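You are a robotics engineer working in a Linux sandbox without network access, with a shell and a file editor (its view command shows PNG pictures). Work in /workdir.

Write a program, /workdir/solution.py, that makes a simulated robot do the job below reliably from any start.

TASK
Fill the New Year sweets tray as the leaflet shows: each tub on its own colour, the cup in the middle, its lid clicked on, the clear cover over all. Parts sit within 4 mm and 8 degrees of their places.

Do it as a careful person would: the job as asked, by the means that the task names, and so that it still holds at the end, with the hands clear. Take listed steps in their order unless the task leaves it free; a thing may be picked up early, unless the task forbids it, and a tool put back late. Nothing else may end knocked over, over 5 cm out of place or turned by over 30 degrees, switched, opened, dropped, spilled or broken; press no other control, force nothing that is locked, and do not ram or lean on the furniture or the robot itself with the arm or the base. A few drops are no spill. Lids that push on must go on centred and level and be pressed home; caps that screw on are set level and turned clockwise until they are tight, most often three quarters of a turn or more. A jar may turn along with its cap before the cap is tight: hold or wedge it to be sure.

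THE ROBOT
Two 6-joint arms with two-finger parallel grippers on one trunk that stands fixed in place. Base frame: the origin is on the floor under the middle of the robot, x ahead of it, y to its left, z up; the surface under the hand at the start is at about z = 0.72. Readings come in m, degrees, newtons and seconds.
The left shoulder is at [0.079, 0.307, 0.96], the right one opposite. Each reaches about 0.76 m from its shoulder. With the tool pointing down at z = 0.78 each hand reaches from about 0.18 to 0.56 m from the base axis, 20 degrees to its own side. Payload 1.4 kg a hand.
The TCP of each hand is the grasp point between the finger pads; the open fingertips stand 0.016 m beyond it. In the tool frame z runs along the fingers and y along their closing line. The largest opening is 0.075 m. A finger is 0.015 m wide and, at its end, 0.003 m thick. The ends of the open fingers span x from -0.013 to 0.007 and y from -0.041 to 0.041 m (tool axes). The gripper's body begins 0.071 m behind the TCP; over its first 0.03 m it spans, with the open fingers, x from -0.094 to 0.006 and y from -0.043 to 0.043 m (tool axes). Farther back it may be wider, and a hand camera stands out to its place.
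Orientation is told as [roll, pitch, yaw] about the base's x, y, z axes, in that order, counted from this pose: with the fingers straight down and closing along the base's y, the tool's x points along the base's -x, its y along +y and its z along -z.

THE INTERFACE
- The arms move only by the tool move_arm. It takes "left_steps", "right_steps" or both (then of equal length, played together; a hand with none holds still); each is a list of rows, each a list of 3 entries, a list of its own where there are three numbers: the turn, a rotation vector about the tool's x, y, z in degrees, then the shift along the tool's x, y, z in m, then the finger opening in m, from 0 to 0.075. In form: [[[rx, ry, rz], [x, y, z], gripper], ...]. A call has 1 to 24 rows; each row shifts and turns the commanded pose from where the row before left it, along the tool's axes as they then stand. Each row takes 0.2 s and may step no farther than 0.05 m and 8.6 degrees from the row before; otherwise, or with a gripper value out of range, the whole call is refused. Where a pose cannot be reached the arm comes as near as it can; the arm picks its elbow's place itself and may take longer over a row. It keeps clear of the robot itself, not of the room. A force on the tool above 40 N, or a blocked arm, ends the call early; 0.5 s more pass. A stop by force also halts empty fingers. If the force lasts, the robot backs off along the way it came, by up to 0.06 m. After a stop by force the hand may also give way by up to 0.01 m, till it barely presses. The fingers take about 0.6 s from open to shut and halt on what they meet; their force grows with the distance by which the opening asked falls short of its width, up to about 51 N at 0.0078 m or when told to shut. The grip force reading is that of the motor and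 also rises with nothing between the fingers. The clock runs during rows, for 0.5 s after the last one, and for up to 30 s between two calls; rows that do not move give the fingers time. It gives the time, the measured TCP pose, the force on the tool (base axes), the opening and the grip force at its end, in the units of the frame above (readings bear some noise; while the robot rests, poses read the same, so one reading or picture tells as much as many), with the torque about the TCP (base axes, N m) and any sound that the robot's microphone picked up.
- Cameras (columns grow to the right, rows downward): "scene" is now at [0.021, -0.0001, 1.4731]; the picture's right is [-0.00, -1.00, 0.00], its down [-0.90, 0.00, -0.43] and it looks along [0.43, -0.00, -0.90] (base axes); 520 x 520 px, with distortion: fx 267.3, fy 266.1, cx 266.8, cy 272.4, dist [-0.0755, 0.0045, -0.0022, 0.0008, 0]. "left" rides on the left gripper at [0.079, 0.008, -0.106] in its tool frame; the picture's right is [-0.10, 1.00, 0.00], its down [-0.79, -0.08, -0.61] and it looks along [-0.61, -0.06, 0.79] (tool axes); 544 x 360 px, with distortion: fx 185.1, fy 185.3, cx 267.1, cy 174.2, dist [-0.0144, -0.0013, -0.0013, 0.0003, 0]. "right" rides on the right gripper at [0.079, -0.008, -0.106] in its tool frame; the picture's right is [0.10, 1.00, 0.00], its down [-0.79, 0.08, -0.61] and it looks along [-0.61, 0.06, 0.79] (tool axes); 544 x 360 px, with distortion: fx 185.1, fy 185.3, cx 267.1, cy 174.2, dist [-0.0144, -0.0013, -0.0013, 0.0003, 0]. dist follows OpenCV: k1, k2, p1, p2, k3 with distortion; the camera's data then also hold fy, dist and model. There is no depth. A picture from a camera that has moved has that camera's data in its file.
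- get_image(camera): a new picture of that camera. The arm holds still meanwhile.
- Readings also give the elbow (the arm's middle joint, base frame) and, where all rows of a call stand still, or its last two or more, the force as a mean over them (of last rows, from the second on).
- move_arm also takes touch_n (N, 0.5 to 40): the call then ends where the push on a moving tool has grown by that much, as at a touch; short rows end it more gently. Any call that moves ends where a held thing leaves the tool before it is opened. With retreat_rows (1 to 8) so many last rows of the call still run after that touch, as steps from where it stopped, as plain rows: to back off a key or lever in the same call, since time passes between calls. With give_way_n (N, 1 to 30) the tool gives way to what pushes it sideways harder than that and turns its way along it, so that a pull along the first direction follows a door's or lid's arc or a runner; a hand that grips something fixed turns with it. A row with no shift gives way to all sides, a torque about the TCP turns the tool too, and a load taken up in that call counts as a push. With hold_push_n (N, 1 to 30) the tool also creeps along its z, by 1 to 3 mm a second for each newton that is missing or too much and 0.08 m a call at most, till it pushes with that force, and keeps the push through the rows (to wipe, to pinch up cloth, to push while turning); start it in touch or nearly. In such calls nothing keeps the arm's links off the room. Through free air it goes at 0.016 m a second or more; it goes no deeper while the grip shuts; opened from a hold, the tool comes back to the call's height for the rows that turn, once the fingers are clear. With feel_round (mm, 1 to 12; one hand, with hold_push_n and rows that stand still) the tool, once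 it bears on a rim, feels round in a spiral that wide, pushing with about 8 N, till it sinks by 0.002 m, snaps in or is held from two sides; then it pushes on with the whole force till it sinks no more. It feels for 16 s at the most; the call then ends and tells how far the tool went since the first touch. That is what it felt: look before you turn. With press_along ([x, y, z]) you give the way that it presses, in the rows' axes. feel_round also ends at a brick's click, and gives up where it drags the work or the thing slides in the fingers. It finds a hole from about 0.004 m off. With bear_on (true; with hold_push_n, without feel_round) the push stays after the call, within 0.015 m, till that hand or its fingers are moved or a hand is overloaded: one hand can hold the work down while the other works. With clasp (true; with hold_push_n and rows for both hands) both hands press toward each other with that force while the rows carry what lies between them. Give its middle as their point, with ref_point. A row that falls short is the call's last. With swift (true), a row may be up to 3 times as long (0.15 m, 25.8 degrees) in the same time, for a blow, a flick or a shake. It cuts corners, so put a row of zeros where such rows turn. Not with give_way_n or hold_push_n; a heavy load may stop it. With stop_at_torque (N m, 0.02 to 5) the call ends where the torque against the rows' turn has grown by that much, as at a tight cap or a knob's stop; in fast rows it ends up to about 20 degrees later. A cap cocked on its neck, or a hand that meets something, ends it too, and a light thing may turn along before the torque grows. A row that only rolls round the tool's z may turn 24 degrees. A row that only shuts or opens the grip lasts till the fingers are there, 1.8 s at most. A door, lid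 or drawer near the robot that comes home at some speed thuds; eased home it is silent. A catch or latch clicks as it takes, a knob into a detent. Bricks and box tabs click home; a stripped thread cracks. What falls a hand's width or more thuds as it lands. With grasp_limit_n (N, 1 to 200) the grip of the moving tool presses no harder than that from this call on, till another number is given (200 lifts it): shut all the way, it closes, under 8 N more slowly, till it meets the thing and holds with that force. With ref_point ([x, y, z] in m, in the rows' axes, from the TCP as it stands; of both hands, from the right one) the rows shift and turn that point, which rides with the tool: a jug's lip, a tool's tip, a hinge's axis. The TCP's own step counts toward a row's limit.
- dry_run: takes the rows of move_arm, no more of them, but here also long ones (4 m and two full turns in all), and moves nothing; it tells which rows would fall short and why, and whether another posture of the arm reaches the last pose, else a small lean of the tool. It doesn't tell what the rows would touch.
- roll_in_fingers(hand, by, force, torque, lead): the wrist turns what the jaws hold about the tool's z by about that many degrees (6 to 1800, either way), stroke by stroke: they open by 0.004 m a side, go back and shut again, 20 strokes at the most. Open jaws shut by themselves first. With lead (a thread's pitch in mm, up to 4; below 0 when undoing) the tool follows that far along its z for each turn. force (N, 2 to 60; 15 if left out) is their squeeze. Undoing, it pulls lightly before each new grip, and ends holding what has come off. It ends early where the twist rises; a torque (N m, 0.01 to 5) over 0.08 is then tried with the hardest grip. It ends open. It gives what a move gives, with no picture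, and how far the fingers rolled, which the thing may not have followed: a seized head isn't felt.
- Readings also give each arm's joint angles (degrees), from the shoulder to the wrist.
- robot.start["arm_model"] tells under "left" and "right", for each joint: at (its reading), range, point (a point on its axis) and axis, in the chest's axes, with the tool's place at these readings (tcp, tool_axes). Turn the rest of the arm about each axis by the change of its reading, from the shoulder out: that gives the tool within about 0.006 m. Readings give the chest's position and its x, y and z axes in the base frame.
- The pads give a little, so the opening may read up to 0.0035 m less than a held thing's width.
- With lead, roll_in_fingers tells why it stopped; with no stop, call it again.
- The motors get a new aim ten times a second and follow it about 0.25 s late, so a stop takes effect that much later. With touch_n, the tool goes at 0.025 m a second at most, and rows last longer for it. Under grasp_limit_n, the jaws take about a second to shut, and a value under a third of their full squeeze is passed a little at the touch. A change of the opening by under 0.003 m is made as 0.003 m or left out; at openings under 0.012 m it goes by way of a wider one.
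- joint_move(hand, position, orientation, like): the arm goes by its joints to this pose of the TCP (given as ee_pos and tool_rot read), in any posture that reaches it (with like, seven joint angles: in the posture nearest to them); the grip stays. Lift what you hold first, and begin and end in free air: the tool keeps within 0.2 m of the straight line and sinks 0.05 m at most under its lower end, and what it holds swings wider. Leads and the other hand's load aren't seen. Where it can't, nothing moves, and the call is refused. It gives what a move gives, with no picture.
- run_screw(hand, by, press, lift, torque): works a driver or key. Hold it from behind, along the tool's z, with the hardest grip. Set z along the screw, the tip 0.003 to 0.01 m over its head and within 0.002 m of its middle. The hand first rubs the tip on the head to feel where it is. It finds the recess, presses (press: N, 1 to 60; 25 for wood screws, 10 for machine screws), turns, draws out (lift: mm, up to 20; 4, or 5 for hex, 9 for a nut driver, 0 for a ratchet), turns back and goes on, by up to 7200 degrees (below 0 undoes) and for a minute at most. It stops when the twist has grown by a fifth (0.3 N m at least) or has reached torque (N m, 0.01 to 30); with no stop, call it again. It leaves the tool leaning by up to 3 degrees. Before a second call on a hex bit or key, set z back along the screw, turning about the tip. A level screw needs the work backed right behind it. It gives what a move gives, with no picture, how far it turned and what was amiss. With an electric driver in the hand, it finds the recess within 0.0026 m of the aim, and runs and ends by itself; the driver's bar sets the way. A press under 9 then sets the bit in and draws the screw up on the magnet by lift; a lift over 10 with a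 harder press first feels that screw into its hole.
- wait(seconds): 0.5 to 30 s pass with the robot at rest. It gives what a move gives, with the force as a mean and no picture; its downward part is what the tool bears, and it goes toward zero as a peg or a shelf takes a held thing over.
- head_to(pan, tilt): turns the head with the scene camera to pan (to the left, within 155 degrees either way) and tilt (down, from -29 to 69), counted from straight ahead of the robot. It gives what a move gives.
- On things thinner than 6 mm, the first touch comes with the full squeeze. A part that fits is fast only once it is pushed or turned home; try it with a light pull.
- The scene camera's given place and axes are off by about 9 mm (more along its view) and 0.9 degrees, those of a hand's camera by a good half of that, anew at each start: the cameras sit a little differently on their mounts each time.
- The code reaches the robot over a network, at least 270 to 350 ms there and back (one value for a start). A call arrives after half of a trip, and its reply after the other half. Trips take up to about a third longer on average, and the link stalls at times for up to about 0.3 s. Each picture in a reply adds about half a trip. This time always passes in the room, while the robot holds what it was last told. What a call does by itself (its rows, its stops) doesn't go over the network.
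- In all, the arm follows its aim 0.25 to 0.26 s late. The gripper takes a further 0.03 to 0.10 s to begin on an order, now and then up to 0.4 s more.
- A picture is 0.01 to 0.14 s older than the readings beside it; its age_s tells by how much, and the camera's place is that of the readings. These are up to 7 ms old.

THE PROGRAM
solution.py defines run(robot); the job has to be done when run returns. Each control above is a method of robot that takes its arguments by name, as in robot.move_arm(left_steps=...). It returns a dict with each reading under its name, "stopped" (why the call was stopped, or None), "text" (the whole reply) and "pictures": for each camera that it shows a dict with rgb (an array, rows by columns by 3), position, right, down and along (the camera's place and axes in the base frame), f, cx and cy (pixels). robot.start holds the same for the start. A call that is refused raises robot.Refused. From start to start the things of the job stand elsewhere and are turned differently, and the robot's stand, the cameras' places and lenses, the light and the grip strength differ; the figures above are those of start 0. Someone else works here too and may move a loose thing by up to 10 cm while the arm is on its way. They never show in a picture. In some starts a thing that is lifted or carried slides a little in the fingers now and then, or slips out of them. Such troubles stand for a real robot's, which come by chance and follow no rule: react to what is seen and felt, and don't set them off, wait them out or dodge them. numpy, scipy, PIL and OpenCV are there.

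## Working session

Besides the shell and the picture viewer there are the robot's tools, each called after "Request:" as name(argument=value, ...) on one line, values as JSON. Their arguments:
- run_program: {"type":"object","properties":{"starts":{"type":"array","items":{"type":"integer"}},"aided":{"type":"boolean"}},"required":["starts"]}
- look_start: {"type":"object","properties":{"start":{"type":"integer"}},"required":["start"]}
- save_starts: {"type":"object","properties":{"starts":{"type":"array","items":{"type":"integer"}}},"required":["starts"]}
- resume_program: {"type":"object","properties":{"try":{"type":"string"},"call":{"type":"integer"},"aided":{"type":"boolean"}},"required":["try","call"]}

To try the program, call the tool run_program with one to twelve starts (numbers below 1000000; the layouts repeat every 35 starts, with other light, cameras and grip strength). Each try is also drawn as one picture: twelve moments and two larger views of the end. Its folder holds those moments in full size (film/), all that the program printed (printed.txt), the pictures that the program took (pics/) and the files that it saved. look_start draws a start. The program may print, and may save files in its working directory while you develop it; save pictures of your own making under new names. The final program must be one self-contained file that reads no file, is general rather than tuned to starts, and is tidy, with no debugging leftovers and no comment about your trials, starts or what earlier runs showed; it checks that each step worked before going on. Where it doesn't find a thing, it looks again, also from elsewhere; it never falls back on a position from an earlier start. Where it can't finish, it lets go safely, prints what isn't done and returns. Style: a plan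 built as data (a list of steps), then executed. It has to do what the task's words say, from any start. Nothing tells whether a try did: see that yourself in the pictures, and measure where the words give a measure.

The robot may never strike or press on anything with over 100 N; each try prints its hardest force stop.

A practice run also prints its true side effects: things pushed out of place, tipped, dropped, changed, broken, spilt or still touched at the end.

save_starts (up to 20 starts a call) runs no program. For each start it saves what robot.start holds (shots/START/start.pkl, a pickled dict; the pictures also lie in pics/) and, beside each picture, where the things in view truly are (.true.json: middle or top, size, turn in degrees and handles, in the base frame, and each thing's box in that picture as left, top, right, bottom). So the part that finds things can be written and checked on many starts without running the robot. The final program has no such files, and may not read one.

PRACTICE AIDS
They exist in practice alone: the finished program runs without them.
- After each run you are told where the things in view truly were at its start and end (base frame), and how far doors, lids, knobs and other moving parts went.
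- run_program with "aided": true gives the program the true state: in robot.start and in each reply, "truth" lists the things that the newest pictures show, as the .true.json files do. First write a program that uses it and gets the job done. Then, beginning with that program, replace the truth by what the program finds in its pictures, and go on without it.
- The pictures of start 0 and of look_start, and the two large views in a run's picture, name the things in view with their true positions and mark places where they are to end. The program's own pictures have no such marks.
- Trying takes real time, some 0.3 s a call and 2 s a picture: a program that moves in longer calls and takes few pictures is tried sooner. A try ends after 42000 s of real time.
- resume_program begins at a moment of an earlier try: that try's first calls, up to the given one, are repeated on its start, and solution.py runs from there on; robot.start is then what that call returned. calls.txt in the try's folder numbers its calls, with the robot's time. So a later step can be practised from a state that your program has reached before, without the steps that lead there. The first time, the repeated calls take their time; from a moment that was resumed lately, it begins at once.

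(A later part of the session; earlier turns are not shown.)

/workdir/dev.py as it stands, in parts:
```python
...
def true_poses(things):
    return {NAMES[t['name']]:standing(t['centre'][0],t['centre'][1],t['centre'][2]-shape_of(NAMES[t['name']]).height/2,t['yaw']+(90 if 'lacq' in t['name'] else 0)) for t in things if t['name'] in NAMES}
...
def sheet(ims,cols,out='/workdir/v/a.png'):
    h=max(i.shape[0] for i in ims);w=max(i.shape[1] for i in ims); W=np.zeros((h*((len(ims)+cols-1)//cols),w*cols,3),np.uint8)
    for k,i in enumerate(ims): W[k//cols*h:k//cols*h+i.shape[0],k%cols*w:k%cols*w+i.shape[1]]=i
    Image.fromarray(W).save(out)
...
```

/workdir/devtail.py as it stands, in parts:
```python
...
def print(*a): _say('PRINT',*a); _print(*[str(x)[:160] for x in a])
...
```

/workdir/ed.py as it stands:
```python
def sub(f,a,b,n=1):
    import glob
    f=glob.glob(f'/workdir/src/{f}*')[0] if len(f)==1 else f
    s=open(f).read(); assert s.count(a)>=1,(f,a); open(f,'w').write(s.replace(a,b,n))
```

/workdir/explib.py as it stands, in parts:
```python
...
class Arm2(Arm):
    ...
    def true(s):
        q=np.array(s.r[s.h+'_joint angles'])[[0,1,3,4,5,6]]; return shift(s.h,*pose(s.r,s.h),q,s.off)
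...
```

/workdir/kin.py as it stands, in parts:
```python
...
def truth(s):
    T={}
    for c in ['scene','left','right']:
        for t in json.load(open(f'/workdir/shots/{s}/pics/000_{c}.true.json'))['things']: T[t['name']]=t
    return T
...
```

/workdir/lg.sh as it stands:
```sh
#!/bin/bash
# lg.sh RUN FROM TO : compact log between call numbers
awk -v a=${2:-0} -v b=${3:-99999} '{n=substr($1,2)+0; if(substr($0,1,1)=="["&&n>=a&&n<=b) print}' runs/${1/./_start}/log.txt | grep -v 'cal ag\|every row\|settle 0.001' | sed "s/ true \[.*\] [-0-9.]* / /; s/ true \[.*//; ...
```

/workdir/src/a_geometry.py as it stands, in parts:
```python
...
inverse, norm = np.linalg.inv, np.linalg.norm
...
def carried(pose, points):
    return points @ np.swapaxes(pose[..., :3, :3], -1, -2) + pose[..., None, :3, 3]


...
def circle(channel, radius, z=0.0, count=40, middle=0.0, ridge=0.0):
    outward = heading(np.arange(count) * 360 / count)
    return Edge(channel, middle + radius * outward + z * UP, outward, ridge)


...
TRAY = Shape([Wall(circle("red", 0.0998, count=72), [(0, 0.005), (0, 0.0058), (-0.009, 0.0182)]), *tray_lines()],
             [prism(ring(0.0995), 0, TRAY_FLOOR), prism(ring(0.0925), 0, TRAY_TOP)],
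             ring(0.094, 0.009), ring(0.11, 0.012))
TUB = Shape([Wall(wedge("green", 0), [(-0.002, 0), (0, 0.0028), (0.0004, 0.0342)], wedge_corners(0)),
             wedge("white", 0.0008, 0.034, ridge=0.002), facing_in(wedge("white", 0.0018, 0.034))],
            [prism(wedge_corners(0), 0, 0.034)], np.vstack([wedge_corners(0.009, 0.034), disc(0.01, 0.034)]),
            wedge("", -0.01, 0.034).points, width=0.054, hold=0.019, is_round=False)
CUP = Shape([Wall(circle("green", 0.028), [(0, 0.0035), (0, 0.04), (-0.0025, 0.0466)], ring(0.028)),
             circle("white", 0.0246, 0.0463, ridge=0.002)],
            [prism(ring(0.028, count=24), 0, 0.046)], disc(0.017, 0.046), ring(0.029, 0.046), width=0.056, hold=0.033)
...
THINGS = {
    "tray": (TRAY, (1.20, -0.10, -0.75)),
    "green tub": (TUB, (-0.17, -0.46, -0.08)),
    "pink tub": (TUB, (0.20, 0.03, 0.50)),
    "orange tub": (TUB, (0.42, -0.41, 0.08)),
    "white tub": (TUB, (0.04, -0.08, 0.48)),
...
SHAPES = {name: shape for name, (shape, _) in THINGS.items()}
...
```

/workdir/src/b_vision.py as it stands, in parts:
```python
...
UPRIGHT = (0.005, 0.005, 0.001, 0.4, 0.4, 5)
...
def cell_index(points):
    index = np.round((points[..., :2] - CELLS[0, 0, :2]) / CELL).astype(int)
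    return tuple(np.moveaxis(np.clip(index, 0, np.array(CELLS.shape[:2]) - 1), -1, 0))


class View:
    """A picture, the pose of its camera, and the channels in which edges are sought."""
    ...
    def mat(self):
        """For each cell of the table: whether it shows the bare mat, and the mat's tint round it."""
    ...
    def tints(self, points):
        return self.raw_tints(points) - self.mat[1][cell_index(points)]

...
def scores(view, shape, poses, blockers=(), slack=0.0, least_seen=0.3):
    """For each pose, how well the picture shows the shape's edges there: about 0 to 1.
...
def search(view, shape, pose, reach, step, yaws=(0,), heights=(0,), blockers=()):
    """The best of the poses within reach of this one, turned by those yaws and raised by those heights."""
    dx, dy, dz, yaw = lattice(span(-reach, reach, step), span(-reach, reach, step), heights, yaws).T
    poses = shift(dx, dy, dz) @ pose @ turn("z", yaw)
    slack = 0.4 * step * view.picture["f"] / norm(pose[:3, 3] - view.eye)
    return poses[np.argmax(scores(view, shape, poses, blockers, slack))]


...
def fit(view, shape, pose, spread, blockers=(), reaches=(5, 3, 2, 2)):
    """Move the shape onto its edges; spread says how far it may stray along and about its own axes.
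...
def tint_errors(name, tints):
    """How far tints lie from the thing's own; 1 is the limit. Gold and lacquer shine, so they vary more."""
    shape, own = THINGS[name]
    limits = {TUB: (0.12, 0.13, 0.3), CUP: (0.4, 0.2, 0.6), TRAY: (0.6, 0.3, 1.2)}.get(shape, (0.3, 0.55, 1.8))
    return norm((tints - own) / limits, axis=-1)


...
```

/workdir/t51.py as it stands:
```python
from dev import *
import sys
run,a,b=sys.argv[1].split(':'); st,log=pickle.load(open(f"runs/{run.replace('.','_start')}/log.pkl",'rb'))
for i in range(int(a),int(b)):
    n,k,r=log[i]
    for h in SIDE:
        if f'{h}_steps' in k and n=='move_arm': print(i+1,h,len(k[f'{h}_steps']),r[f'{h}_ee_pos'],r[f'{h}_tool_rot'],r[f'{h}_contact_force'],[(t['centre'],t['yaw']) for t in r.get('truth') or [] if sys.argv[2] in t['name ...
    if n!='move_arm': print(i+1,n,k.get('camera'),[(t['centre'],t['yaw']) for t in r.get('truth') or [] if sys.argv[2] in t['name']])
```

```bash
cd /workdir && ./lg.sh 018.38 140 400 | grep -v 'sink\|shut\|grip \| tray ' | cut -c1-125 | head -60
```

```text
[147]  measure pink tub True 0.89 err [-2.7,-7.2,2.2] yaw -1.7 tilt 0.6/0 off [-0.5,-0.0,-0.1,-0.3,-0.4,-0.5]
[153]  discover orange tub None
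[153]  discover yellow tub err [-139.4,146.7,-0.1] yaw -73.0 tilt 0.0/0
[153]  discover lid None
[153] == survey t None cpu 75 seated 2 missing ['orange tub','lid']
[157]  look_for orange tub [467.1,89.2]
[157]  discover orange tub None
[160]  look_for orange tub [300.0,-100.0]
[160]  discover orange tub None
[163]  look_for orange tub [300.0,100.0]
[163]  discover orange tub None
[170]  look_for orange tub [300.0,-300.0]
[170]  discover orange tub None
[176]  look_for orange tub [300.0,300.0]
[176]  discover orange tub None
[184]  look_for orange tub [480.0,-100.0]
[184]  discover orange tub None
[186]    settle 0.004 0 [2.8,1.9,7.5,0.5,-0.9,-0.4]
[188]  look_for orange tub [480.0,100.0]
[188]  discover orange tub None
[194]  look_for orange tub [480.0,-300.0]
[194]  discover orange tub err [-9.5,-10.3,-3.6] yaw -1.4 tilt 0.5/0
[194]  measure orange tub True 0.99 err [-9.6,-10.7,-2.8] yaw -1.5 tilt 0.3/0 
[194] plan orange tub seat right lean 15 cant 0 tilt 0 cost 9.1 
[200]  measure orange tub True 0.99 err [-9.7,-8.6,-2.6] yaw -1.3 tilt 0.2/0 
[200]  measure white tub True 0.97 err [-10.0,-10.4,-4.1] yaw -1.0 tilt 0.7/0 
[200] plan orange tub seat right lean 15 cant 0 tilt 0 cost 8.1 
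[233]  measure orange tub True 0.99 err [-4.5,-7.3,-0.4] yaw -1.5 tilt 0.9/0 off [0.7,0.3,0.3,-0.4,-0.5,0.4]
[239]  discover lid None
[239] == survey t None cpu 139 seated 3 missing ['lid']
[239] plan white tub seat right lean 25 cant -0 tilt 0 cost 2.2 
[243]  measure white tub True 0.92 err [-8.7,-9.4,-3.5] yaw -1.3 tilt 0.3/0 
[243] plan white tub seat right lean 25 cant -0 tilt 0 cost 0.9 
[274]  measure white tub True 0.98 err [-4.6,-4.7,-0.1] yaw -0.8 tilt 0.4/0 off [0.4,0.3,0.5,-0.2,-0.1,-0.1]
[280]  discover lid None
[280] == survey t None cpu 144 seated 4 missing ['lid']
[280] plan brown tub drag aside right lean 10 cant -13 tilt 1 cost 17.7 
[288]  measure brown tub True 1.0 err [-5.7,-9.2,-2.5] yaw -1.3 tilt 0.1/0 
[288] plan brown tub drag aside right lean 20 cant -13 tilt 0 cost 15.3 
[304]  measure brown tub True 0.99 err [-6.9,-7.0,-2.5] yaw -0.4 tilt 0.1/0 
[309]  discover lid None
[309] == survey t None cpu 149 seated 4 missing ['lid']
[309] plan brown tub seat right lean 25 cant -0 tilt 0 cost 2.1 
[316]  measure brown tub True 0.99 err [-6.5,-8.6,-1.7] yaw -0.2 tilt 0.1/0 
[316] plan brown tub seat right lean 25 cant -0 tilt 0 cost 0.9 
[350]  measure brown tub True 0.93 err [-3.5,-3.6,1.3] yaw -0.6 tilt 0.2/0 off [-0.1,-0.9,0.1,-0.2,0.1,-0.8]
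[355]  discover lid None
[355] == survey t None cpu 153 seated 5 missing ['lid']
[355] plan yellow tub lift aside left lean -10 cant -0 tilt 0 cost 9.1 
[361]  measure yellow tub False 0.15 err [-139.4,146.7,-0.1] yaw -73.0 tilt 0.0/0 
[361]  discover yellow tub None
[361] PRINT place yellow tub: the yellow tub is not where it was seen
[366]  discover yellow tub None
[366]  discover cup err [2.3,-2.0,0.2] yaw 0.0 tilt 0.1/0
[366]  discover lid err [-1.7,-2.5,0.4] yaw 0.0 tilt 0.0/0
[366] == survey t None cpu 174 seated 5 missing ['yellow tub']
[371]  look_for yellow tub [236.6,77.7]
[371]  measure yellow tub False 0.23 err [-139.4,146.7,-0.1] yaw -73.0 tilt 0.0/0 
[371]  discover yellow tub None
[379]  look_for yellow tub [464.9,90.3]
```

```bash
cd /workdir && ./lg.sh 018.38 0 112 | grep 'discover\|survey\|head\|plan' | cut -c1-125; ./lg.sh 018.38 380 470 | grep 'discover\|survey\|look_for\|plan' | cut -c1-125; python - <<'E'
from dev import *
st,log=pickle.load(open('runs/018_start38/log.pkl','rb'))
I=[i for i,(n,k,r) in enumerate(log) if n=='get_image' and k['camera']=='scene']; print([i+1 for i in I])
ims=[cv2.resize(log[i][2]['pictures']['scene']['rgb'][130:340,60:460],None,fx=2.2,fy=2.2,interpolation=cv2.INTER_CUBIC) for i in (I[2],152,354,365)]
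sheet(ims,2)
E
```

```text
[9]  discover tray err [21.4,5.0,0.2] yaw 1.0 tilt 0.4/0
[9] == survey t None cpu 1 seated 0 missing ['green tub','pink tub','orange tub','white tub','brown tub','yellow tub','cup','
[68] head [-10.1,8.7,-18.5,-1.0,1.3,1.8] {'green tub': np.float64(30.0),'pink tub': np.float64(330.0),'orange tub': np.float6
[69]  discover green tub err [-6.9,-7.0,-0.1] yaw -0.7 tilt 0.1/0
[69]  discover pink tub err [-4.9,-3.0,-0.2] yaw -1.5 tilt 0.1/0
[69]  discover orange tub None
[69]  discover white tub err [-8.1,-7.5,-0.1] yaw -3.5 tilt 0.1/0
[69]  discover brown tub err [-6.0,-7.8,0.0] yaw -2.9 tilt 0.0/0
[69]  discover yellow tub err [-138.8,147.1,-0.0] yaw -70.3 tilt 0.0/0
[69]  discover cup err [0.5,-2.3,0.2] yaw 0.0 tilt 0.1/0
[69]  discover lid None
[69]  discover cover err [3.1,-6.8,-0.2] yaw 0.0 tilt 0.2/0
[69] == survey t None cpu 27 seated 0 missing ['orange tub','lid']
[69] plan green tub seat left lean 35 cant -0 tilt 4 cost 11.0 
[74] plan green tub seat left lean 35 cant 0 tilt 4 cost 8.4 
[106]  discover orange tub None
[106]  discover yellow tub err [-123.7,146.8,-0.1] yaw 50.9 tilt 0.1/0
[106]  discover lid None
[106] == survey t None cpu 50 seated 1 missing ['orange tub','lid']
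[106] plan pink tub seat left lean 30 cant 0 tilt 4 cost 11.6 
[110] plan pink tub seat left lean 30 cant -0 tilt 4 cost 10.4 
[385]  look_for yellow tub [300.0,-100.0]
[385]  discover yellow tub err [-5.7,-4.7,-2.9] yaw -0.3 tilt 0.1/0
[385] plan yellow tub seat left lean 15 cant -0 tilt 0 cost 10.3 
[394] plan yellow tub seat left lean 15 cant -0 tilt 0 cost 7.9 
[435] == survey t None cpu 224 seated 6 missing []
[435] plan cup seat left lean -10 cant -0 tilt 0 cost 4.6 
[440] plan cup seat left lean -10 cant 0 tilt 0 cost 4.1 
[9, 68, 69, 106, 153, 239, 280, 309, 355, 366, 435, 476, 515, 541, 583]
```

View /workdir/v/a.png

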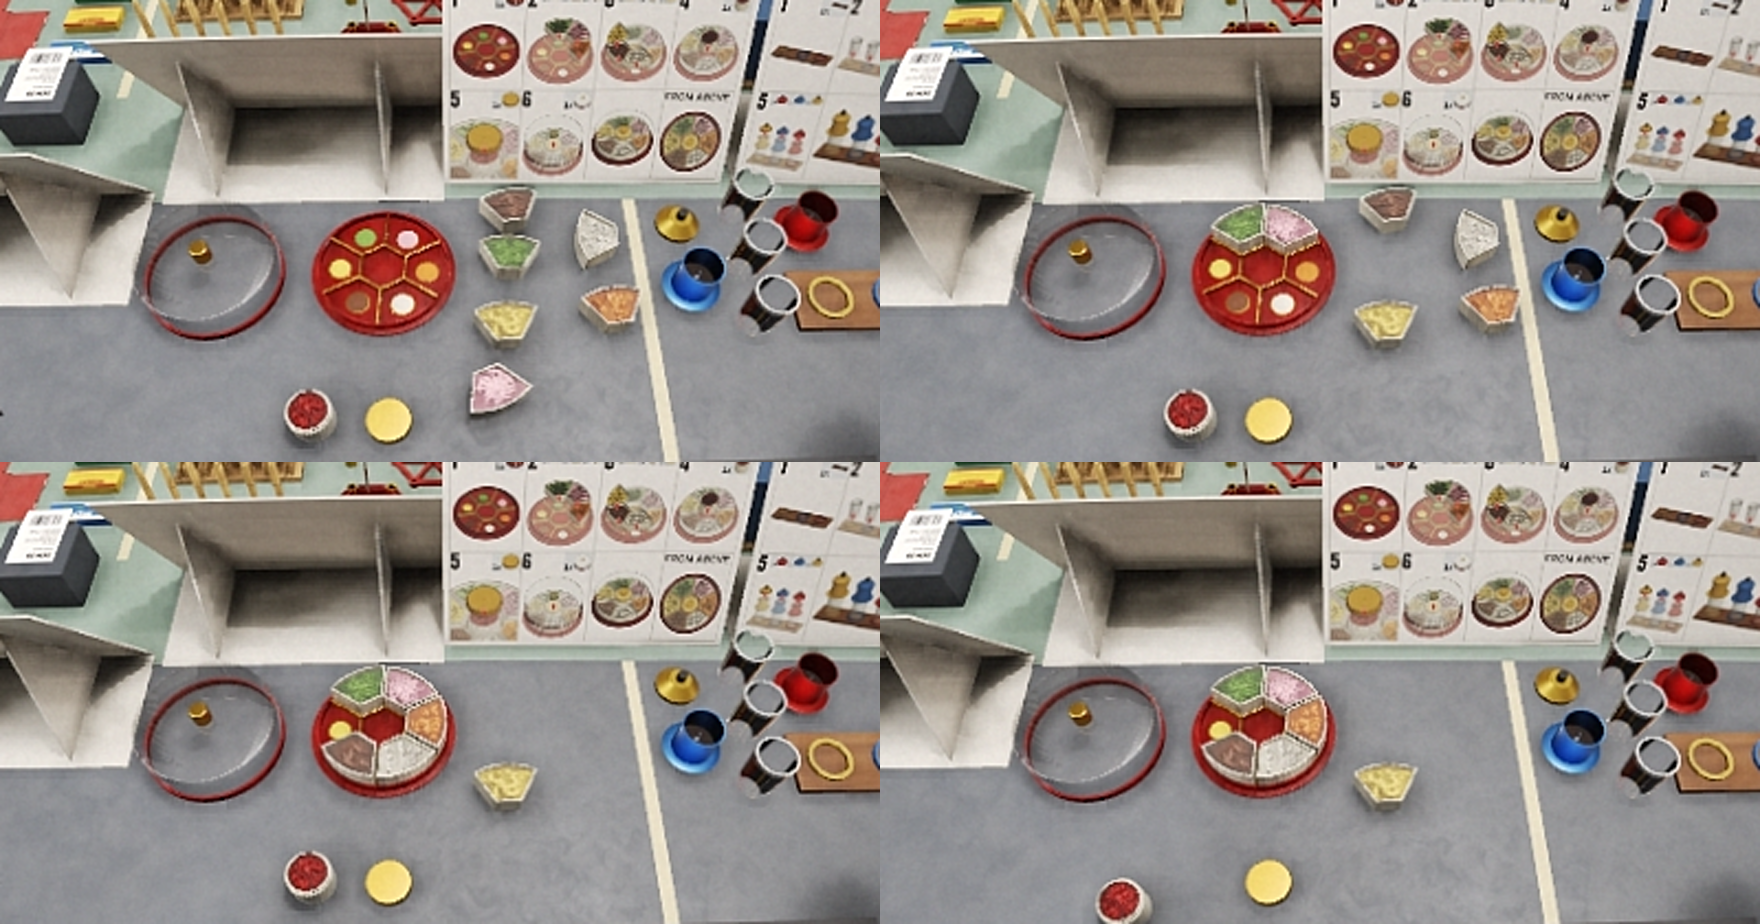

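```bash
cd /workdir && python t51.py 018.38:354:368 melon | cut -c1-170; cat t40.py; cat mkhead.py
```

```text
355 get_image scene [([0.254, 0.174, 0.743], 79.0)]
356 dry_run None [([0.254, 0.174, 0.743], 79.0)]
357 left 23 [0.2405, 0.081, 0.8005] [-0.2, 10.4, 20.5] [-0.1, -0.3, -0.2] [([0.22, 0.252, 0.743], 80.0)]
358 left 1 [0.2383, 0.0779, 0.7966] [-0.5, 10.1, 20.2] [0.5, -0.4, 1.0] [([0.22, 0.252, 0.743], 80.0)]
359 left 1 [0.235, 0.0821, 0.7954] [0.2, 10.7, 20.5] [-3.0, 1.4, 0.9] [([0.22, 0.252, 0.743], 80.0)]
360 left 1 [0.2358, 0.0799, 0.797] [-0.1, 10.5, 20.3] [0.3, -0.3, -0.6] [([0.22, 0.252, 0.743], 80.0)]
361 get_image left [([0.22, 0.252, 0.743], 80.0)]
362 left 2 [0.2365, 0.0806, 0.8359] [-0.1, 10.5, 20.3] [-0.5, 0.7, -0.8] [([0.22, 0.252, 0.743], 80.0)]
363 dry_run None [([0.22, 0.252, 0.743], 80.0)]
364 left 23 [0.1663, 0.4684, 0.9302] [-0.8, -0.2, 50.8] [-0.3, -0.8, -1.7] [([0.22, 0.252, 0.743], 80.0)]
365 left 1 [0.1676, 0.4702, 0.9291] [-0.5, 0.2, 50.5] [-1.4, -2.3, -1.3] [([0.22, 0.252, 0.743], 80.0)]
366 get_image scene [([0.22, 0.252, 0.743], 80.0)]
367 dry_run None [([0.22, 0.252, 0.743], 80.0)]
368 right 24 [0.2894, -0.024, 0.9209] [3.3, 0.4, -38.4] [-0.8, -1.7, -0.4] [([0.22, 0.252, 0.743], 80.0)]
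from dev import *
from multiprocessing import Pool
_m=merit; L=[]
def merit(v,n,p,b=()):
    r=_m(v,n,p,b); L.append((r,p)); return r
discover.__globals__['merit']=merit
def one(h):
    v=View(h['pic']); v.pose=h['pose']; o=[]
    T=Table(); T.poses={k:p for k,p in h['tp'].items() if k in h['seated'] or k=='tray'}; T.seated=h['seated']
    for n in list(THINGS)[1:]:
        if n in h['seated'] or n not in h['tp']: continue
        L.clear(); P=discover(v,n,T.blockers('tray'),1.0*T.footprints(n)); t=h['tp'][n]; k=len(L)
        good=P is not None and norm(P[:2,3]-t[:2,3])<.012 and (n not in TUBS or abs(wrapped(yaw_of(P)-yaw_of(t)))<9)
        own=max([r for r,p in L if norm(p[:2,3]-t[:2,3])<.012]+[0])
        oth=max([(r,p[:2,3].round(2).tolist()) for r,p in L if norm(p[:2,3]-t[:2,3])>.04]+[(0,0)])
        o.append((n,good,own,oth,k,h['run'],h['i'],P is None))
        T.poses[n]=t
    return o
if __name__=='__main__':
    R=sum(Pool(2).map(one,pickle.load(open('head.pkl','rb')),1),[])
    for n in list(THINGS)[1:]:
        r=[x for x in R if x[0]==n]; f=lambda a:np.percentile(a,[0,10,50,90,100]).round(2)
        print(n,len(r),'own',f([x[2] for x in r])[:3],'other',f([x[3][0] for x in r])[2:],'tries',f([x[4] for x in r])[2:],[(x[5][4:],x[6],x[7],round(float(x[2]),2),round(float(x[3][0]),2),x[3][1]) for x in r if not x[1]][:4])
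# parked head pictures with truth -> head.pkl
from dev import *
import sys
out=[]
for d in sorted(sum([glob.glob(f'runs/{r}_*') for r in sys.argv[1:]],[])):
    if not glob.glob(d+'/log.pkl'): continue
    st,log=pickle.load(open(d+'/log.pkl','rb')); seen=set()
    for i,(n,k,r) in enumerate(log):
        if n=='get_image' and k['camera']=='scene' and r.get('truth'):
            tp=true_poses(r['truth']); key=sum(p[2,3]>.724 for p in tp.values())
            if key in seen or key not in (0,3,5,7,8) or 'tray' not in tp: continue
            seen.add(key); v=View(r['pictures']['scene']); T=Table(); T.poses=tp; T.seated={n for n,p in tp.items() if p[2,3]>.724 and n!='cover'}
            tr=T.filled_tray(); P=search(v,tr,tp['tray'],.048,.004,(-2,2)); P,ag=fit(v,tr,P,(0.01,0.01,0.012,0.7,0.7,1.5))
            out.append(dict(run=d[5:].replace('_start','.'),i=i+1,pic=v.picture,pose=tp['tray']@inverse(P)@v.pose,tp=tp,seated=T.seated,ag=ag))
pickle.dump(out,open('head.pkl','wb')); print(len(out),min(o['ag'] for o in out))
```

Request:
save_starts(starts=[38,35,36,37,39,40,41,42,43,44,45,46,47,48,49,50,51,52,53,54])

```text
shots/38: start.pkl, pics/000_scene.true.json, pics/000_right.true.json, pics/000_left.true.json
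shots/35: start.pkl, pics/000_scene.true.json, pics/000_right.true.json, pics/000_left.true.json
shots/36: start.pkl, pics/000_scene.true.json, pics/000_right.true.json, pics/000_left.true.json
shots/37: start.pkl, pics/000_scene.true.json, pics/000_right.true.json, pics/000_left.true.json
shots/39: start.pkl, pics/000_scene.true.json, pics/000_right.true.json, pics/000_left.true.json
shots/40: start.pkl, pics/000_scene.true.json, pics/000_right.true.json, pics/000_left.true.json
shots/41: start.pkl, pics/000_scene.true.json, pics/000_right.true.json, pics/000_left.true.json
shots/42: start.pkl, pics/000_scene.true.json, pics/000_right.true.json, pics/000_left.true.json
shots/43: start.pkl, pics/000_scene.true.json, pics/000_right.true.json, pics/000_left.true.json
shots/44: start.pkl, pics/000_scene.true.json, pics/000_right.true.json, pics/000_left.true.json
shots/45: start.pkl, pics/000_scene.true.json, pics/000_right.true.json, pics/000_left.true.json
shots/46: start.pkl, pics/000_scene.true.json, pics/000_right.true.json, pics/000_left.true.json
shots/47: start.pkl, pics/000_scene.true.json, pics/000_right.true.json, pics/000_left.true.json
shots/48: start.pkl, pics/000_scene.true.json, pics/000_right.true.json, pics/000_left.true.json
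shots/49: start.pkl, pics/000_scene.true.json, pics/000_right.true.json, pics/000_left.true.json
shots/50: start.pkl, pics/000_scene.true.json, pics/000_right.true.json, pics/000_left.true.json
shots/51: start.pkl, pics/000_scene.true.json, pics/000_right.true.json, pics/000_left.true.json
shots/52: start.pkl, pics/000_scene.true.json, pics/000_right.true.json, pics/000_left.true.json
shots/53: start.pkl, pics/000_scene.true.json, pics/000_right.true.json, pics/000_left.true.json
shots/54: start.pkl, pics/000_scene.true.json, pics/000_right.true.json, pics/000_left.true.json
```

Request:
save_starts(starts=[55,56,57,58,59,60,61,62,63,64,65,66,67,68,69,70,71,72,73,74])

```text
shots/55: start.pkl, pics/000_scene.true.json, pics/000_right.true.json, pics/000_left.true.json
shots/56: start.pkl, pics/000_scene.true.json, pics/000_right.true.json, pics/000_left.true.json
shots/57: start.pkl, pics/000_scene.true.json, pics/000_right.true.json, pics/000_left.true.json
shots/58: start.pkl, pics/000_scene.true.json, pics/000_right.true.json, pics/000_left.true.json
shots/59: start.pkl, pics/000_scene.true.json, pics/000_right.true.json, pics/000_left.true.json
shots/60: start.pkl, pics/000_scene.true.json, pics/000_right.true.json, pics/000_left.true.json
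shots/61: start.pkl, pics/000_scene.true.json, pics/000_right.true.json, pics/000_left.true.json
shots/62: start.pkl, pics/000_scene.true.json, pics/000_right.true.json, pics/000_left.true.json
shots/63: start.pkl, pics/000_scene.true.json, pics/000_right.true.json, pics/000_left.true.json
shots/64: start.pkl, pics/000_scene.true.json, pics/000_right.true.json, pics/000_left.true.json
shots/65: start.pkl, pics/000_scene.true.json, pics/000_right.true.json, pics/000_left.true.json
shots/66: start.pkl, pics/000_scene.true.json, pics/000_right.true.json, pics/000_left.true.json
shots/67: start.pkl, pics/000_scene.true.json, pics/000_right.true.json, pics/000_left.true.json
shots/68: start.pkl, pics/000_scene.true.json, pics/000_right.true.json, pics/000_left.true.json
shots/69: start.pkl, pics/000_scene.true.json, pics/000_right.true.json, pics/000_left.true.json
shots/70: start.pkl, pics/000_scene.true.json, pics/000_right.true.json, pics/000_left.true.json
shots/71: start.pkl, pics/000_scene.true.json, pics/000_right.true.json, pics/000_left.true.json
shots/72: start.pkl, pics/000_scene.true.json, pics/000_right.true.json, pics/000_left.true.json
shots/73: start.pkl, pics/000_scene.true.json, pics/000_right.true.json, pics/000_left.true.json
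shots/74: start.pkl, pics/000_scene.true.json, pics/000_right.true.json, pics/000_left.true.json
```

Request:
save_starts(starts=[75,76,77,78,79,80,81,82,83,84,85,86,87,88,89,90,91,92,93,94])

```text
shots/75: start.pkl, pics/000_scene.true.json, pics/000_right.true.json, pics/000_left.true.json
shots/76: start.pkl, pics/000_scene.true.json, pics/000_right.true.json, pics/000_left.true.json
shots/77: start.pkl, pics/000_scene.true.json, pics/000_right.true.json, pics/000_left.true.json
shots/78: start.pkl, pics/000_scene.true.json, pics/000_right.true.json, pics/000_left.true.json
shots/79: start.pkl, pics/000_scene.true.json, pics/000_right.true.json, pics/000_left.true.json
shots/80: start.pkl, pics/000_scene.true.json, pics/000_right.true.json, pics/000_left.true.json
shots/81: start.pkl, pics/000_scene.true.json, pics/000_right.true.json, pics/000_left.true.json
shots/82: start.pkl, pics/000_scene.true.json, pics/000_right.true.json, pics/000_left.true.json
shots/83: start.pkl, pics/000_scene.true.json, pics/000_right.true.json, pics/000_left.true.json
shots/84: start.pkl, pics/000_scene.true.json, pics/000_right.true.json, pics/000_left.true.json
shots/85: start.pkl, pics/000_scene.true.json, pics/000_right.true.json, pics/000_left.true.json
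shots/86: start.pkl, pics/000_scene.true.json, pics/000_right.true.json, pics/000_left.true.json
shots/87: start.pkl, pics/000_scene.true.json, pics/000_right.true.json, pics/000_left.true.json
shots/88: start.pkl, pics/000_scene.true.json, pics/000_right.true.json, pics/000_left.true.json
shots/89: start.pkl, pics/000_scene.true.json, pics/000_right.true.json, pics/000_left.true.json
shots/90: start.pkl, pics/000_scene.true.json, pics/000_right.true.json, pics/000_left.true.json
shots/91: start.pkl, pics/000_scene.true.json, pics/000_right.true.json, pics/000_left.true.json
shots/92: start.pkl, pics/000_scene.true.json, pics/000_right.true.json, pics/000_left.true.json
shots/93: start.pkl, pics/000_scene.true.json, pics/000_right.true.json, pics/000_left.true.json
shots/94: start.pkl, pics/000_scene.true.json, pics/000_right.true.json, pics/000_left.true.json
```

Request:
save_starts(starts=[95,96,97,98,99,100,101,102,103,104,105,106,107,108,109,110,111,112,113,114])

```text
shots/95: start.pkl, pics/000_scene.true.json, pics/000_right.true.json, pics/000_left.true.json
shots/96: start.pkl, pics/000_scene.true.json, pics/000_right.true.json, pics/000_left.true.json
shots/97: start.pkl, pics/000_scene.true.json, pics/000_right.true.json, pics/000_left.true.json
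shots/98: start.pkl, pics/000_scene.true.json, pics/000_right.true.json, pics/000_left.true.json
shots/99: start.pkl, pics/000_scene.true.json, pics/000_right.true.json, pics/000_left.true.json
shots/100: start.pkl, pics/000_scene.true.json, pics/000_right.true.json, pics/000_left.true.json
shots/101: start.pkl, pics/000_scene.true.json, pics/000_right.true.json, pics/000_left.true.json
shots/102: start.pkl, pics/000_scene.true.json, pics/000_right.true.json, pics/000_left.true.json
shots/103: start.pkl, pics/000_scene.true.json, pics/000_right.true.json, pics/000_left.true.json
shots/104: start.pkl, pics/000_scene.true.json, pics/000_right.true.json, pics/000_left.true.json
shots/105: start.pkl, pics/000_scene.true.json, pics/000_right.true.json, pics/000_left.true.json
shots/106: start.pkl, pics/000_scene.true.json, pics/000_right.true.json, pics/000_left.true.json
shots/107: start.pkl, pics/000_scene.true.json, pics/000_right.true.json, pics/000_left.true.json
shots/108: start.pkl, pics/000_scene.true.json, pics/000_right.true.json, pics/000_left.true.json
shots/109: start.pkl, pics/000_scene.true.json, pics/000_right.true.json, pics/000_left.true.json
shots/110: start.pkl, pics/000_scene.true.json, pics/000_right.true.json, pics/000_left.true.json
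shots/111: start.pkl, pics/000_scene.true.json, pics/000_right.true.json, pics/000_left.true.json
shots/112: start.pkl, pics/000_scene.true.json, pics/000_right.true.json, pics/000_left.true.json
shots/113: start.pkl, pics/000_scene.true.json, pics/000_right.true.json, pics/000_left.true.json
shots/114: start.pkl, pics/000_scene.true.json, pics/000_right.true.json, pics/000_left.true.json
```

```bash
cd /workdir && grep -n 'def truth' -A8 kin.py; python -c "
import json;d=json.load(open('shots/38/pics/000_scene.true.json'));print(type(d),len(d));print(str(d)[:600])"
```

```text
24:def truth(s):
25-    T={}
26-    for c in ['scene','left','right']:
27-        for t in json.load(open(f'/workdir/shots/{s}/pics/000_{c}.true.json'))['things']: T[t['name']]=t
28-    return T
29-if __name__=='__main__':
30-    for s in range(0,35,3):
31-        d=pickle.load(open(f'shots/{s}/start.pkl','rb'))
32-        print(s,[(c,p['rgb'].shape[:2],p['f'],p['fy'],p['cx'],p['cy'],p['dist'][:2].tolist()) for c,p in d['pictures'].items() if c!='left'])
<class 'dict'> 2
{'time_s': 0.0, 'things': [{'name': 'lacquer sweets tray', 'centre': [0.469, 0.094, 0.729], 'size': [0.199, 0.199, 0.019], 'yaw': -93.0, 'tilt': 0, 'foot_top_z': [0.72, 0.739], 'box': [230, 219, 295, 275]}, {'name': 'candied kumquat tub', 'centre': [0.397, -0.212, 0.737], 'size': [0.054, 0.083, 0.034], 'yaw': 9.0, 'tilt': 0, 'foot_top_z': [0.72, 0.754], 'box': [348, 268, 379, 289]}, {'name': 'coconut ribbon tub', 'centre': [0.286, -0.05, 0.737], 'size': [0.054, 0.083, 0.034], 'yaw': -157.0, 'tilt': 0, 'foot_top_z': [0.72, 0.754], 'box': [291, 295, 322, 320]}, {'name': 'pumpkin seed tub', 'cent
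```

```bash
cd /workdir && cat > mkhead2.py <<'E'
# start pictures of the head with truth -> head2.pkl
from dev import *
from kin import truth
from multiprocessing import Pool
def one(s):
    d=pickle.load(open(f'shots/{s}/start.pkl','rb')); v=View(d['pictures']['scene']); tp=true_poses(truth(s).values())
    if 'tray' not in tp: return None
    P=search(v,TRAY,tp['tray'],.048,.004,(-2,2)); P,ag=fit(v,TRAY,P,(0.01,0.01,0.012,0.7,0.7,1.5))
    v.pose=tp['tray']@inverse(P)@v.pose; tints={}; sc={}
    for n,p in tp.items():
        q=search(v,SHAPES[n],p,.008,.002); q,_=fit(v,SHAPES[n],q,UPRIGHT,reaches=(3,2,2)); t=v.tints(carried(q,SHAPES[n].face)); tints[n]=np.median(t,0); sc[n]=scores(v,SHAPES[n],q[None],least_seen=.55)[0]
    return dict(run=f'shot{s}',i=0,pic=v.picture,pose=v.pose,tp=tp,seated=set(),ag=ag,tints=tints,sc=sc,mat=v.mat[1][cell_index(tp['tray'][:3,3])])
if __name__=='__main__':
    out=[o for o in Pool(2).map(one,range(115)) if o]; pickle.dump(out,open('head2.pkl','wb')); print(len(out),np.sort([o['ag'] for o in out])[:8].round(2))
E
OMP_NUM_THREADS=1 timeout 550 python mkhead2.py; cat > t56.py <<'E'
from dev import *
H=[h for h in pickle.load(open('head2.pkl','rb')) if h['ag']>.5]
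col={'green tub':(0,200,0),'pink tub':(255,130,200),'orange tub':(255,140,0),'white tub':(255,255,255),'brown tub':(150,90,50),'yellow tub':(255,255,0),'lid':(150,150,0),'cup':(255,0,0),'tray':(120,0,0),'cover':(0,150,255)}
A=np.zeros((700,900,3),np.uint8); B=A.copy()
for n in THINGS:
    t=np.array([h['tints'][n] for h in H if n in h['tints'] and h['sc'][n]>.4]); e=tint_errors(n,t); s=[h['sc'][n] for h in H if n in h['tints']]
    print(n,len(t),np.percentile(t,[1,50,99],axis=0).T.round(2).tolist(),'err',np.percentile(e,[50,90,97,100]).round(2),'sc',np.percentile(s,[0,3,10,50]).round(2))
    for a,b,c in t: cv2.circle(A,(int(200+450*a),int(80-450*b)),2,col[n],-1); cv2.circle(B,(int(200+450*a),int(300-300*c)),2,col[n],-1)
print('mat',np.percentile([h['mat'] for h in H],[0,50,100],axis=0).T.round(2).tolist())
sheet([A,B],2)
E
python t56.py
```

```text
115 [0.25 0.29 0.38 0.5  0.5  0.54 0.59 0.63]
tray 111 [[0.64, 0.93, 1.07], [-0.08, -0.07, -0.04], [-0.72, -0.6, -0.47]] err [0.47 0.78 0.92 1.09] sc [0.39 0.52 0.61 0.8 ]
green tub 107 [[-0.19, -0.17, -0.14], [-0.52, -0.47, -0.42], [-0.34, -0.08, 0.09]] err [0.28 0.54 0.63 3.81] sc [0.15 0.28 0.61 0.8 ]
pink tub 108 [[0.11, 0.18, 0.25], [-0.01, 0.02, 0.05], [0.37, 0.55, 0.73]] err [0.42 0.74 0.8  1.07] sc [0.35 0.4  0.52 0.63]
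orange tub 111 [[0.28, 0.39, 0.49], [-0.47, -0.42, -0.36], [-0.03, 0.08, 0.27]] err [0.42 0.91 1.08 3.56] sc [0.38 0.52 0.66 0.77]
white tub 74 [[0.01, 0.04, 0.07], [-0.12, -0.08, -0.04], [0.31, 0.45, 0.59]] err [0.26 0.48 0.6  0.65] sc [0.04 0.09 0.16 0.45]
brown tub 104 [[0.2, 0.26, 0.28], [-0.16, -0.14, -0.12], [-0.36, -0.13, -0.0]] err [0.2  0.47 0.61 1.13] sc [0.01 0.25 0.52 0.72]
yellow tub 53 [[0.06, 0.11, 0.16], [-0.61, -0.54, -0.33], [-0.18, 0.34, 0.42]] err [0.41 0.66 0.82 3.91] sc [-0.01  0.03  0.06  0.33]
cup 112 [[0.92, 1.02, 1.12], [-0.11, -0.09, -0.07], [-0.72, -0.52, -0.38]] err [0.17 0.3  0.37 0.45] sc [0.54 0.62 0.71 0.81]
lid 53 [[0.06, 0.24, 0.32], [-1.01, -0.92, -0.11], [-0.6, -0.2, 0.35]] err [0.26 1.   1.44 1.72] sc [-0.04 -0.01  0.04  0.36]
cover 98 [[0.01, 0.24, 0.28], [-0.94, -0.82, -0.01], [-1.07, -0.21, 0.0]] err [0.22 1.78 1.83 1.91] sc [0.28 0.34 0.39 0.59]
mat [[-0.09, -0.01, 0.08], [-0.08, 0.0, 0.1], [4.49, 4.78, 5.02]]
```

View /workdir/v/a.png

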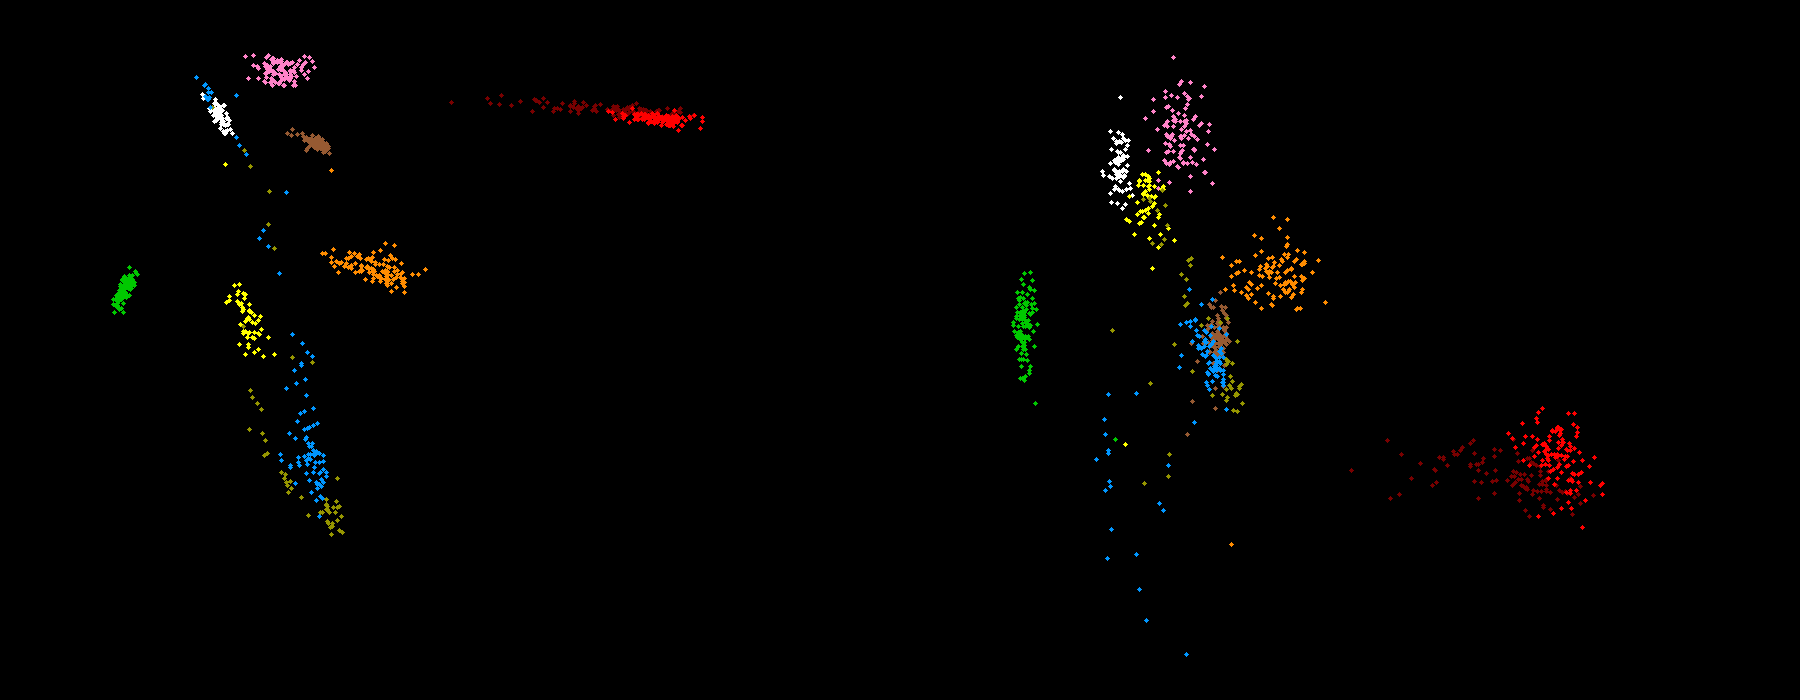

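```bash
cd /workdir && OMP_NUM_THREADS=1 timeout 550 python mkhead.py 012 013 014 015 017 018; cat > t57.py <<'E'
from dev import *
from multiprocessing import Pool
def one(h):
    v=View(h['pic']); v.pose=h['pose']; o={}
    for n,p in h['tp'].items():
        q=search(v,SHAPES[n],p,.008,.002); q,_=fit(v,SHAPES[n],q,UPRIGHT,reaches=(3,2,2)); t=v.tints(carried(q,SHAPES[n].face)); o[n]=(np.median(t,0),scores(v,SHAPES[n],q[None],least_seen=.55)[0],n in h['seated'],p[:2,3])
    return h['run'],h['i'],o
R=Pool(2).map(one,pickle.load(open('head.pkl','rb')))
for r,i,o in R:
    if r=='018.38' and i<20: [print(n,x[0].round(2),round(x[1],2),tint_errors(n,x[0]).round(2)) for n,x in o.items()]
for n in THINGS:
    for seated in (0,1):
        X=[(o[n],r) for r,i,o in R if n in o and o[n][2]==seated]
        if not X: continue
        t=np.array([x[0][0] for x in X]); e=tint_errors(n,t)
        print(n,seated,len(t),np.percentile(t,[0,50,100],axis=0).T.round(2).tolist(),'err',np.percentile(e,[50,90,100]).round(2),X[e.argmax()][1],'sc',np.percentile([x[0][1] for x in X],[0,10,50]).round(2))
E
OMP_NUM_THREADS=1 timeout 500 python t57.py
```

```text
144 0.5361307859420776
tray [ 0.94 -0.08 -0.63] 0.87 0.45
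orange tub [ 0.27 -0.38  0.02] 0.57 1.26
pink tub [0.13 0.01 0.41] 0.57 0.71
green tub [-0.16 -0.44 -0.06] 0.68 0.17
yellow tub [ 0.07 -0.41  0.18] 0.63 1.25
brown tub [ 0.24 -0.13 -0.17] 0.67 0.23
white tub [ 0.02 -0.05  0.33] 0.55 0.56
cup [ 0.98 -0.08 -0.52] 0.74 0.2
cover [ 0.27 -0.92 -0.38] 0.77 0.11
lid [ 0.09 -0.49  0.35] 0.96 0.96
tray 0 144 [[0.48, 0.88, 1.11], [-0.12, -0.09, -0.06], [-0.75, -0.58, -0.27]] err [0.54 0.9  1.27] 017.6 sc [0.19 0.23 0.41]
green tub 0 36 [[-0.19, -0.17, -0.14], [-0.51, -0.47, -0.42], [-0.2, -0.09, 0.05]] err [0.27 0.46 0.52] 017.7 sc [0.59 0.67 0.77]
green tub 1 108 [[-0.2, -0.18, -0.14], [-0.51, -0.47, -0.43], [-0.21, -0.08, 0.07]] err [0.26 0.4  0.59] 014.6 sc [0.3  0.38 0.57]
pink tub 0 36 [[0.11, 0.16, 0.23], [-0.01, 0.02, 0.05], [0.41, 0.51, 0.64]] err [0.42 0.54 0.92] 018.52 sc [0.46 0.52 0.6 ]
pink tub 1 108 [[0.11, 0.17, 0.24], [-0.01, 0.02, 0.05], [0.32, 0.45, 0.63]] err [0.44 0.68 0.76] 018.52 sc [0.14 0.27 0.35]
orange tub 0 36 [[0.27, 0.35, 0.46], [-0.47, -0.43, -0.38], [-0.04, 0.07, 0.18]] err [0.6  0.77 1.26] 018.38 sc [0.57 0.66 0.73]
orange tub 1 108 [[0.29, 0.37, 0.47], [-0.49, -0.43, -0.38], [-0.05, 0.08, 0.24]] err [0.56 0.88 1.1 ] 018.38 sc [0.42 0.49 0.56]
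white tub 0 66 [[0.01, 0.04, 0.07], [-0.11, -0.07, -0.04], [0.3, 0.41, 0.58]] err [0.32 0.44 0.63] 018.38 sc [0.36 0.41 0.48]
white tub 1 78 [[0.01, 0.04, 0.07], [-0.12, -0.09, -0.06], [0.29, 0.42, 0.53]] err [0.31 0.46 0.63] 018.38 sc [0.38 0.43 0.48]
brown tub 0 66 [[0.22, 0.27, 0.29], [-0.16, -0.15, -0.11], [-0.22, -0.15, -0.03]] err [0.21 0.36 0.47] 017.6 sc [0.63 0.66 0.74]
brown tub 1 78 [[0.23, 0.26, 0.29], [-0.18, -0.16, -0.15], [-0.23, -0.18, -0.05]] err [0.2  0.29 0.42] 014.6 sc [0.5  0.57 0.64]
yellow tub 0 93 [[0.05, 0.1, 0.14], [-0.61, -0.52, -0.4], [0.15, 0.29, 0.42]] err [0.43 0.82 1.31] 018.38 sc [0.47 0.5  0.56]
yellow tub 1 51 [[0.06, 0.1, 0.14], [-0.65, -0.55, -0.46], [0.14, 0.3, 0.45]] err [0.45 0.74 0.89] 015.5 sc [0.45 0.49 0.56]
cup 0 93 [[0.91, 1.01, 1.08], [-0.12, -0.09, -0.07], [-0.62, -0.56, -0.44]] err [0.19 0.26 0.38] 014.0 sc [0.67 0.68 0.77]
cup 1 51 [[0.01, 0.96, 1.08], [-1.04, -0.12, -0.07], [-0.63, -0.41, 0.64]] err [0.33 5.1  5.19] 014.7 sc [0.2  0.22 0.47]
lid 0 119 [[0.09, 0.29, 0.32], [-1.03, -0.96, -0.49], [-0.48, -0.33, 0.4]] err [0.27 0.45 0.96] 018.38 sc [0.83 0.88 0.91]
lid 1 25 [[0.01, 0.27, 0.3], [-1.02, -0.97, -0.07], [-0.3, -0.14, 0.64]] err [0.18 0.28 1.78] 014.23 sc [0.33 0.71 0.73]
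cover 0 144 [[0.13, 0.25, 0.28], [-0.95, -0.85, -0.73], [-0.4, -0.22, 0.17]] err [0.15 0.24 0.6 ] 015.8 sc [0.64 0.68 0.74]
```

```bash
cd /workdir && python - <<'E'
from ed import sub
sub('b','''    """How far tints lie from the thing's own; 1 is the limit. Gold and lacquer shine, so they vary more."""
    shape, own = THINGS[name]
    limits = {TUB: (0.12, 0.13, 0.3), CUP: (0.4, 0.2, 0.6), TRAY: (0.6, 0.3, 1.2)}.get(shape, (0.3, 0.55, 1.8))
    return norm((tints - own) / limits, axis=-1)
''','''    """How far tints lie from the thing's own, which bright light may pale; 1 is the limit."""
    shape, own = THINGS[name]
    limits = {TUB: (0.12, 0.13, 0.3), CUP: (0.4, 0.2, 0.6), TRAY: (0.6, 0.3, 1.2)}.get(shape, (0.3, 0.55, 1.8))
    tints, own = tints / limits, np.divide(own, limits)
    return norm(tints - np.clip(tints @ own / (own @ own), 0.8, 1.05)[..., None] * own, axis=-1)
''')
sub('a','"tray": (TRAY, (1.20, -0.10, -0.75))','"tray": (TRAY, (1.10, -0.10, -0.70))')
sub('a','(0.20, 0.03, 0.50)','(0.19, 0.02, 0.52)')
sub('a','(0.42, -0.41, 0.08)','(0.39, -0.43, 0.08)')
sub('a','(0.11, -0.55, 0.33)','(0.11, -0.55, 0.31)')
E
python - <<'E'
import pickle
H=pickle.load(open('/workdir/head2.pkl','rb')); o=[]
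lim={'green tub':.5,'pink tub':.42,'orange tub':.52,'white tub':.36,'brown tub':.55,'yellow tub':.42,'cup':.55,'lid':.75,'cover':.55,'tray':0}
for h in H:
    if h['ag']>.6: o.append(dict(h,tp={n:p for n,p in h['tp'].items() if h['sc'][n]>lim[n]},run='    '+h['run']))
pickle.dump(o,open('/workdir/head3.pkl','wb')); print(len(o))
E
sed -i "s/open('head.pkl','rb')/open((__import__('sys').argv[1:] or ['head.pkl'])[0],'rb')/" t40.py; (OMP_NUM_THREADS=1 timeout 1500 python t40.py; OMP_NUM_THREADS=1 timeout 1500 python t40.py head3.pkl) 2>&1 | cut -c1-330
```

```text
108
Still running in the background as job /tmp/bash_jobs.1000/3d17f866668d (pid 9521).
```

```bash
cd /workdir; J=/tmp/bash_jobs.1000/3d17f866668d; cat $J/rc 2>/dev/null; cat $J/stdout $J/stderr; pgrep -fa t40.py | head -3; grep -n 'may pale' src/b_vision.py
```

```text
0
108
green tub 36 own [0.58 0.67 0.77] other [0. 0. 0.] tries [1. 1. 2.] []
pink tub 36 own [0.46 0.52 0.6 ] other [0.18 0.3  0.41] tries [10. 10. 10.] []
orange tub 36 own [0.57 0.66 0.73] other [0.   0.14 0.46] tries [ 1.   1.5 10. ] []
white tub 66 own [0.36 0.41 0.48] other [0.26 0.28 0.31] tries [10. 10. 10.] []
brown tub 66 own [0.63 0.67 0.74] other [0.   0.   0.31] tries [ 1.  1. 10.] []
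yellow tub 93 own [0.47 0.5  0.56] other [0.   0.24 0.34] tries [10. 10. 10.] []
cup 93 own [0.65 0.68 0.77] other [0. 0. 0.] tries [1. 1. 1.] []
lid 119 own [0.74 0.81 0.84] other [0.41 0.5  0.53] tries [10. 10. 10.] []
cover 144 own [0.64 0.69 0.74] other [0.33 0.37 0.43] tries [10. 10. 10.] []
green tub 102 own [0.   0.67 0.8 ] other [0. 0. 0.] tries [1. 1. 3.] [('shot7', 0, False, 0.58, 0.0, 0), ('shot108', 0, True, 0.0, 0.0, 0)]
pink tub 103 own [0.35 0.52 0.63] other [0.01 0.31 0.43] tries [10. 10. 10.] []
orange tub 104 own [0.54 0.68 0.77] other [0.   0.2  0.44] tries [ 1.  2. 10.] []
white tub 75 own [0.36 0.41 0.5 ] other [0.26 0.31 0.33] tries [10. 10. 10.] [('shot90', 0, False, 0.4, 0.3, [0.48, 0.57]), ('shot114', 0, False, 0.36, 0.19, [0.56, 0.32])]
brown tub 95 own [0.47 0.62 0.73] other [0.  0.  0.4] tries [ 1. 10. 10.] []
yellow tub 50 own [0.47 0.5  0.6 ] other [0.   0.1  0.37] tries [ 7. 10. 10.] []
cup 107 own [0.58 0.71 0.81] other [0.   0.   0.29] tries [ 1.  1. 10.] []
lid 41 own [0.59 0.77 0.87] other [0.34 0.47 0.51] tries [ 9. 10. 10.] []
cover 67 own [0.28 0.57 0.64] other [0.3  0.35 0.42] tries [10. 10. 10.] [('shot61', 0, True, 0.28, 0.2, [0.39, -0.58])]
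184:    """How far tints lie from the thing's own, which bright light may pale; 1 is the limit."""
```

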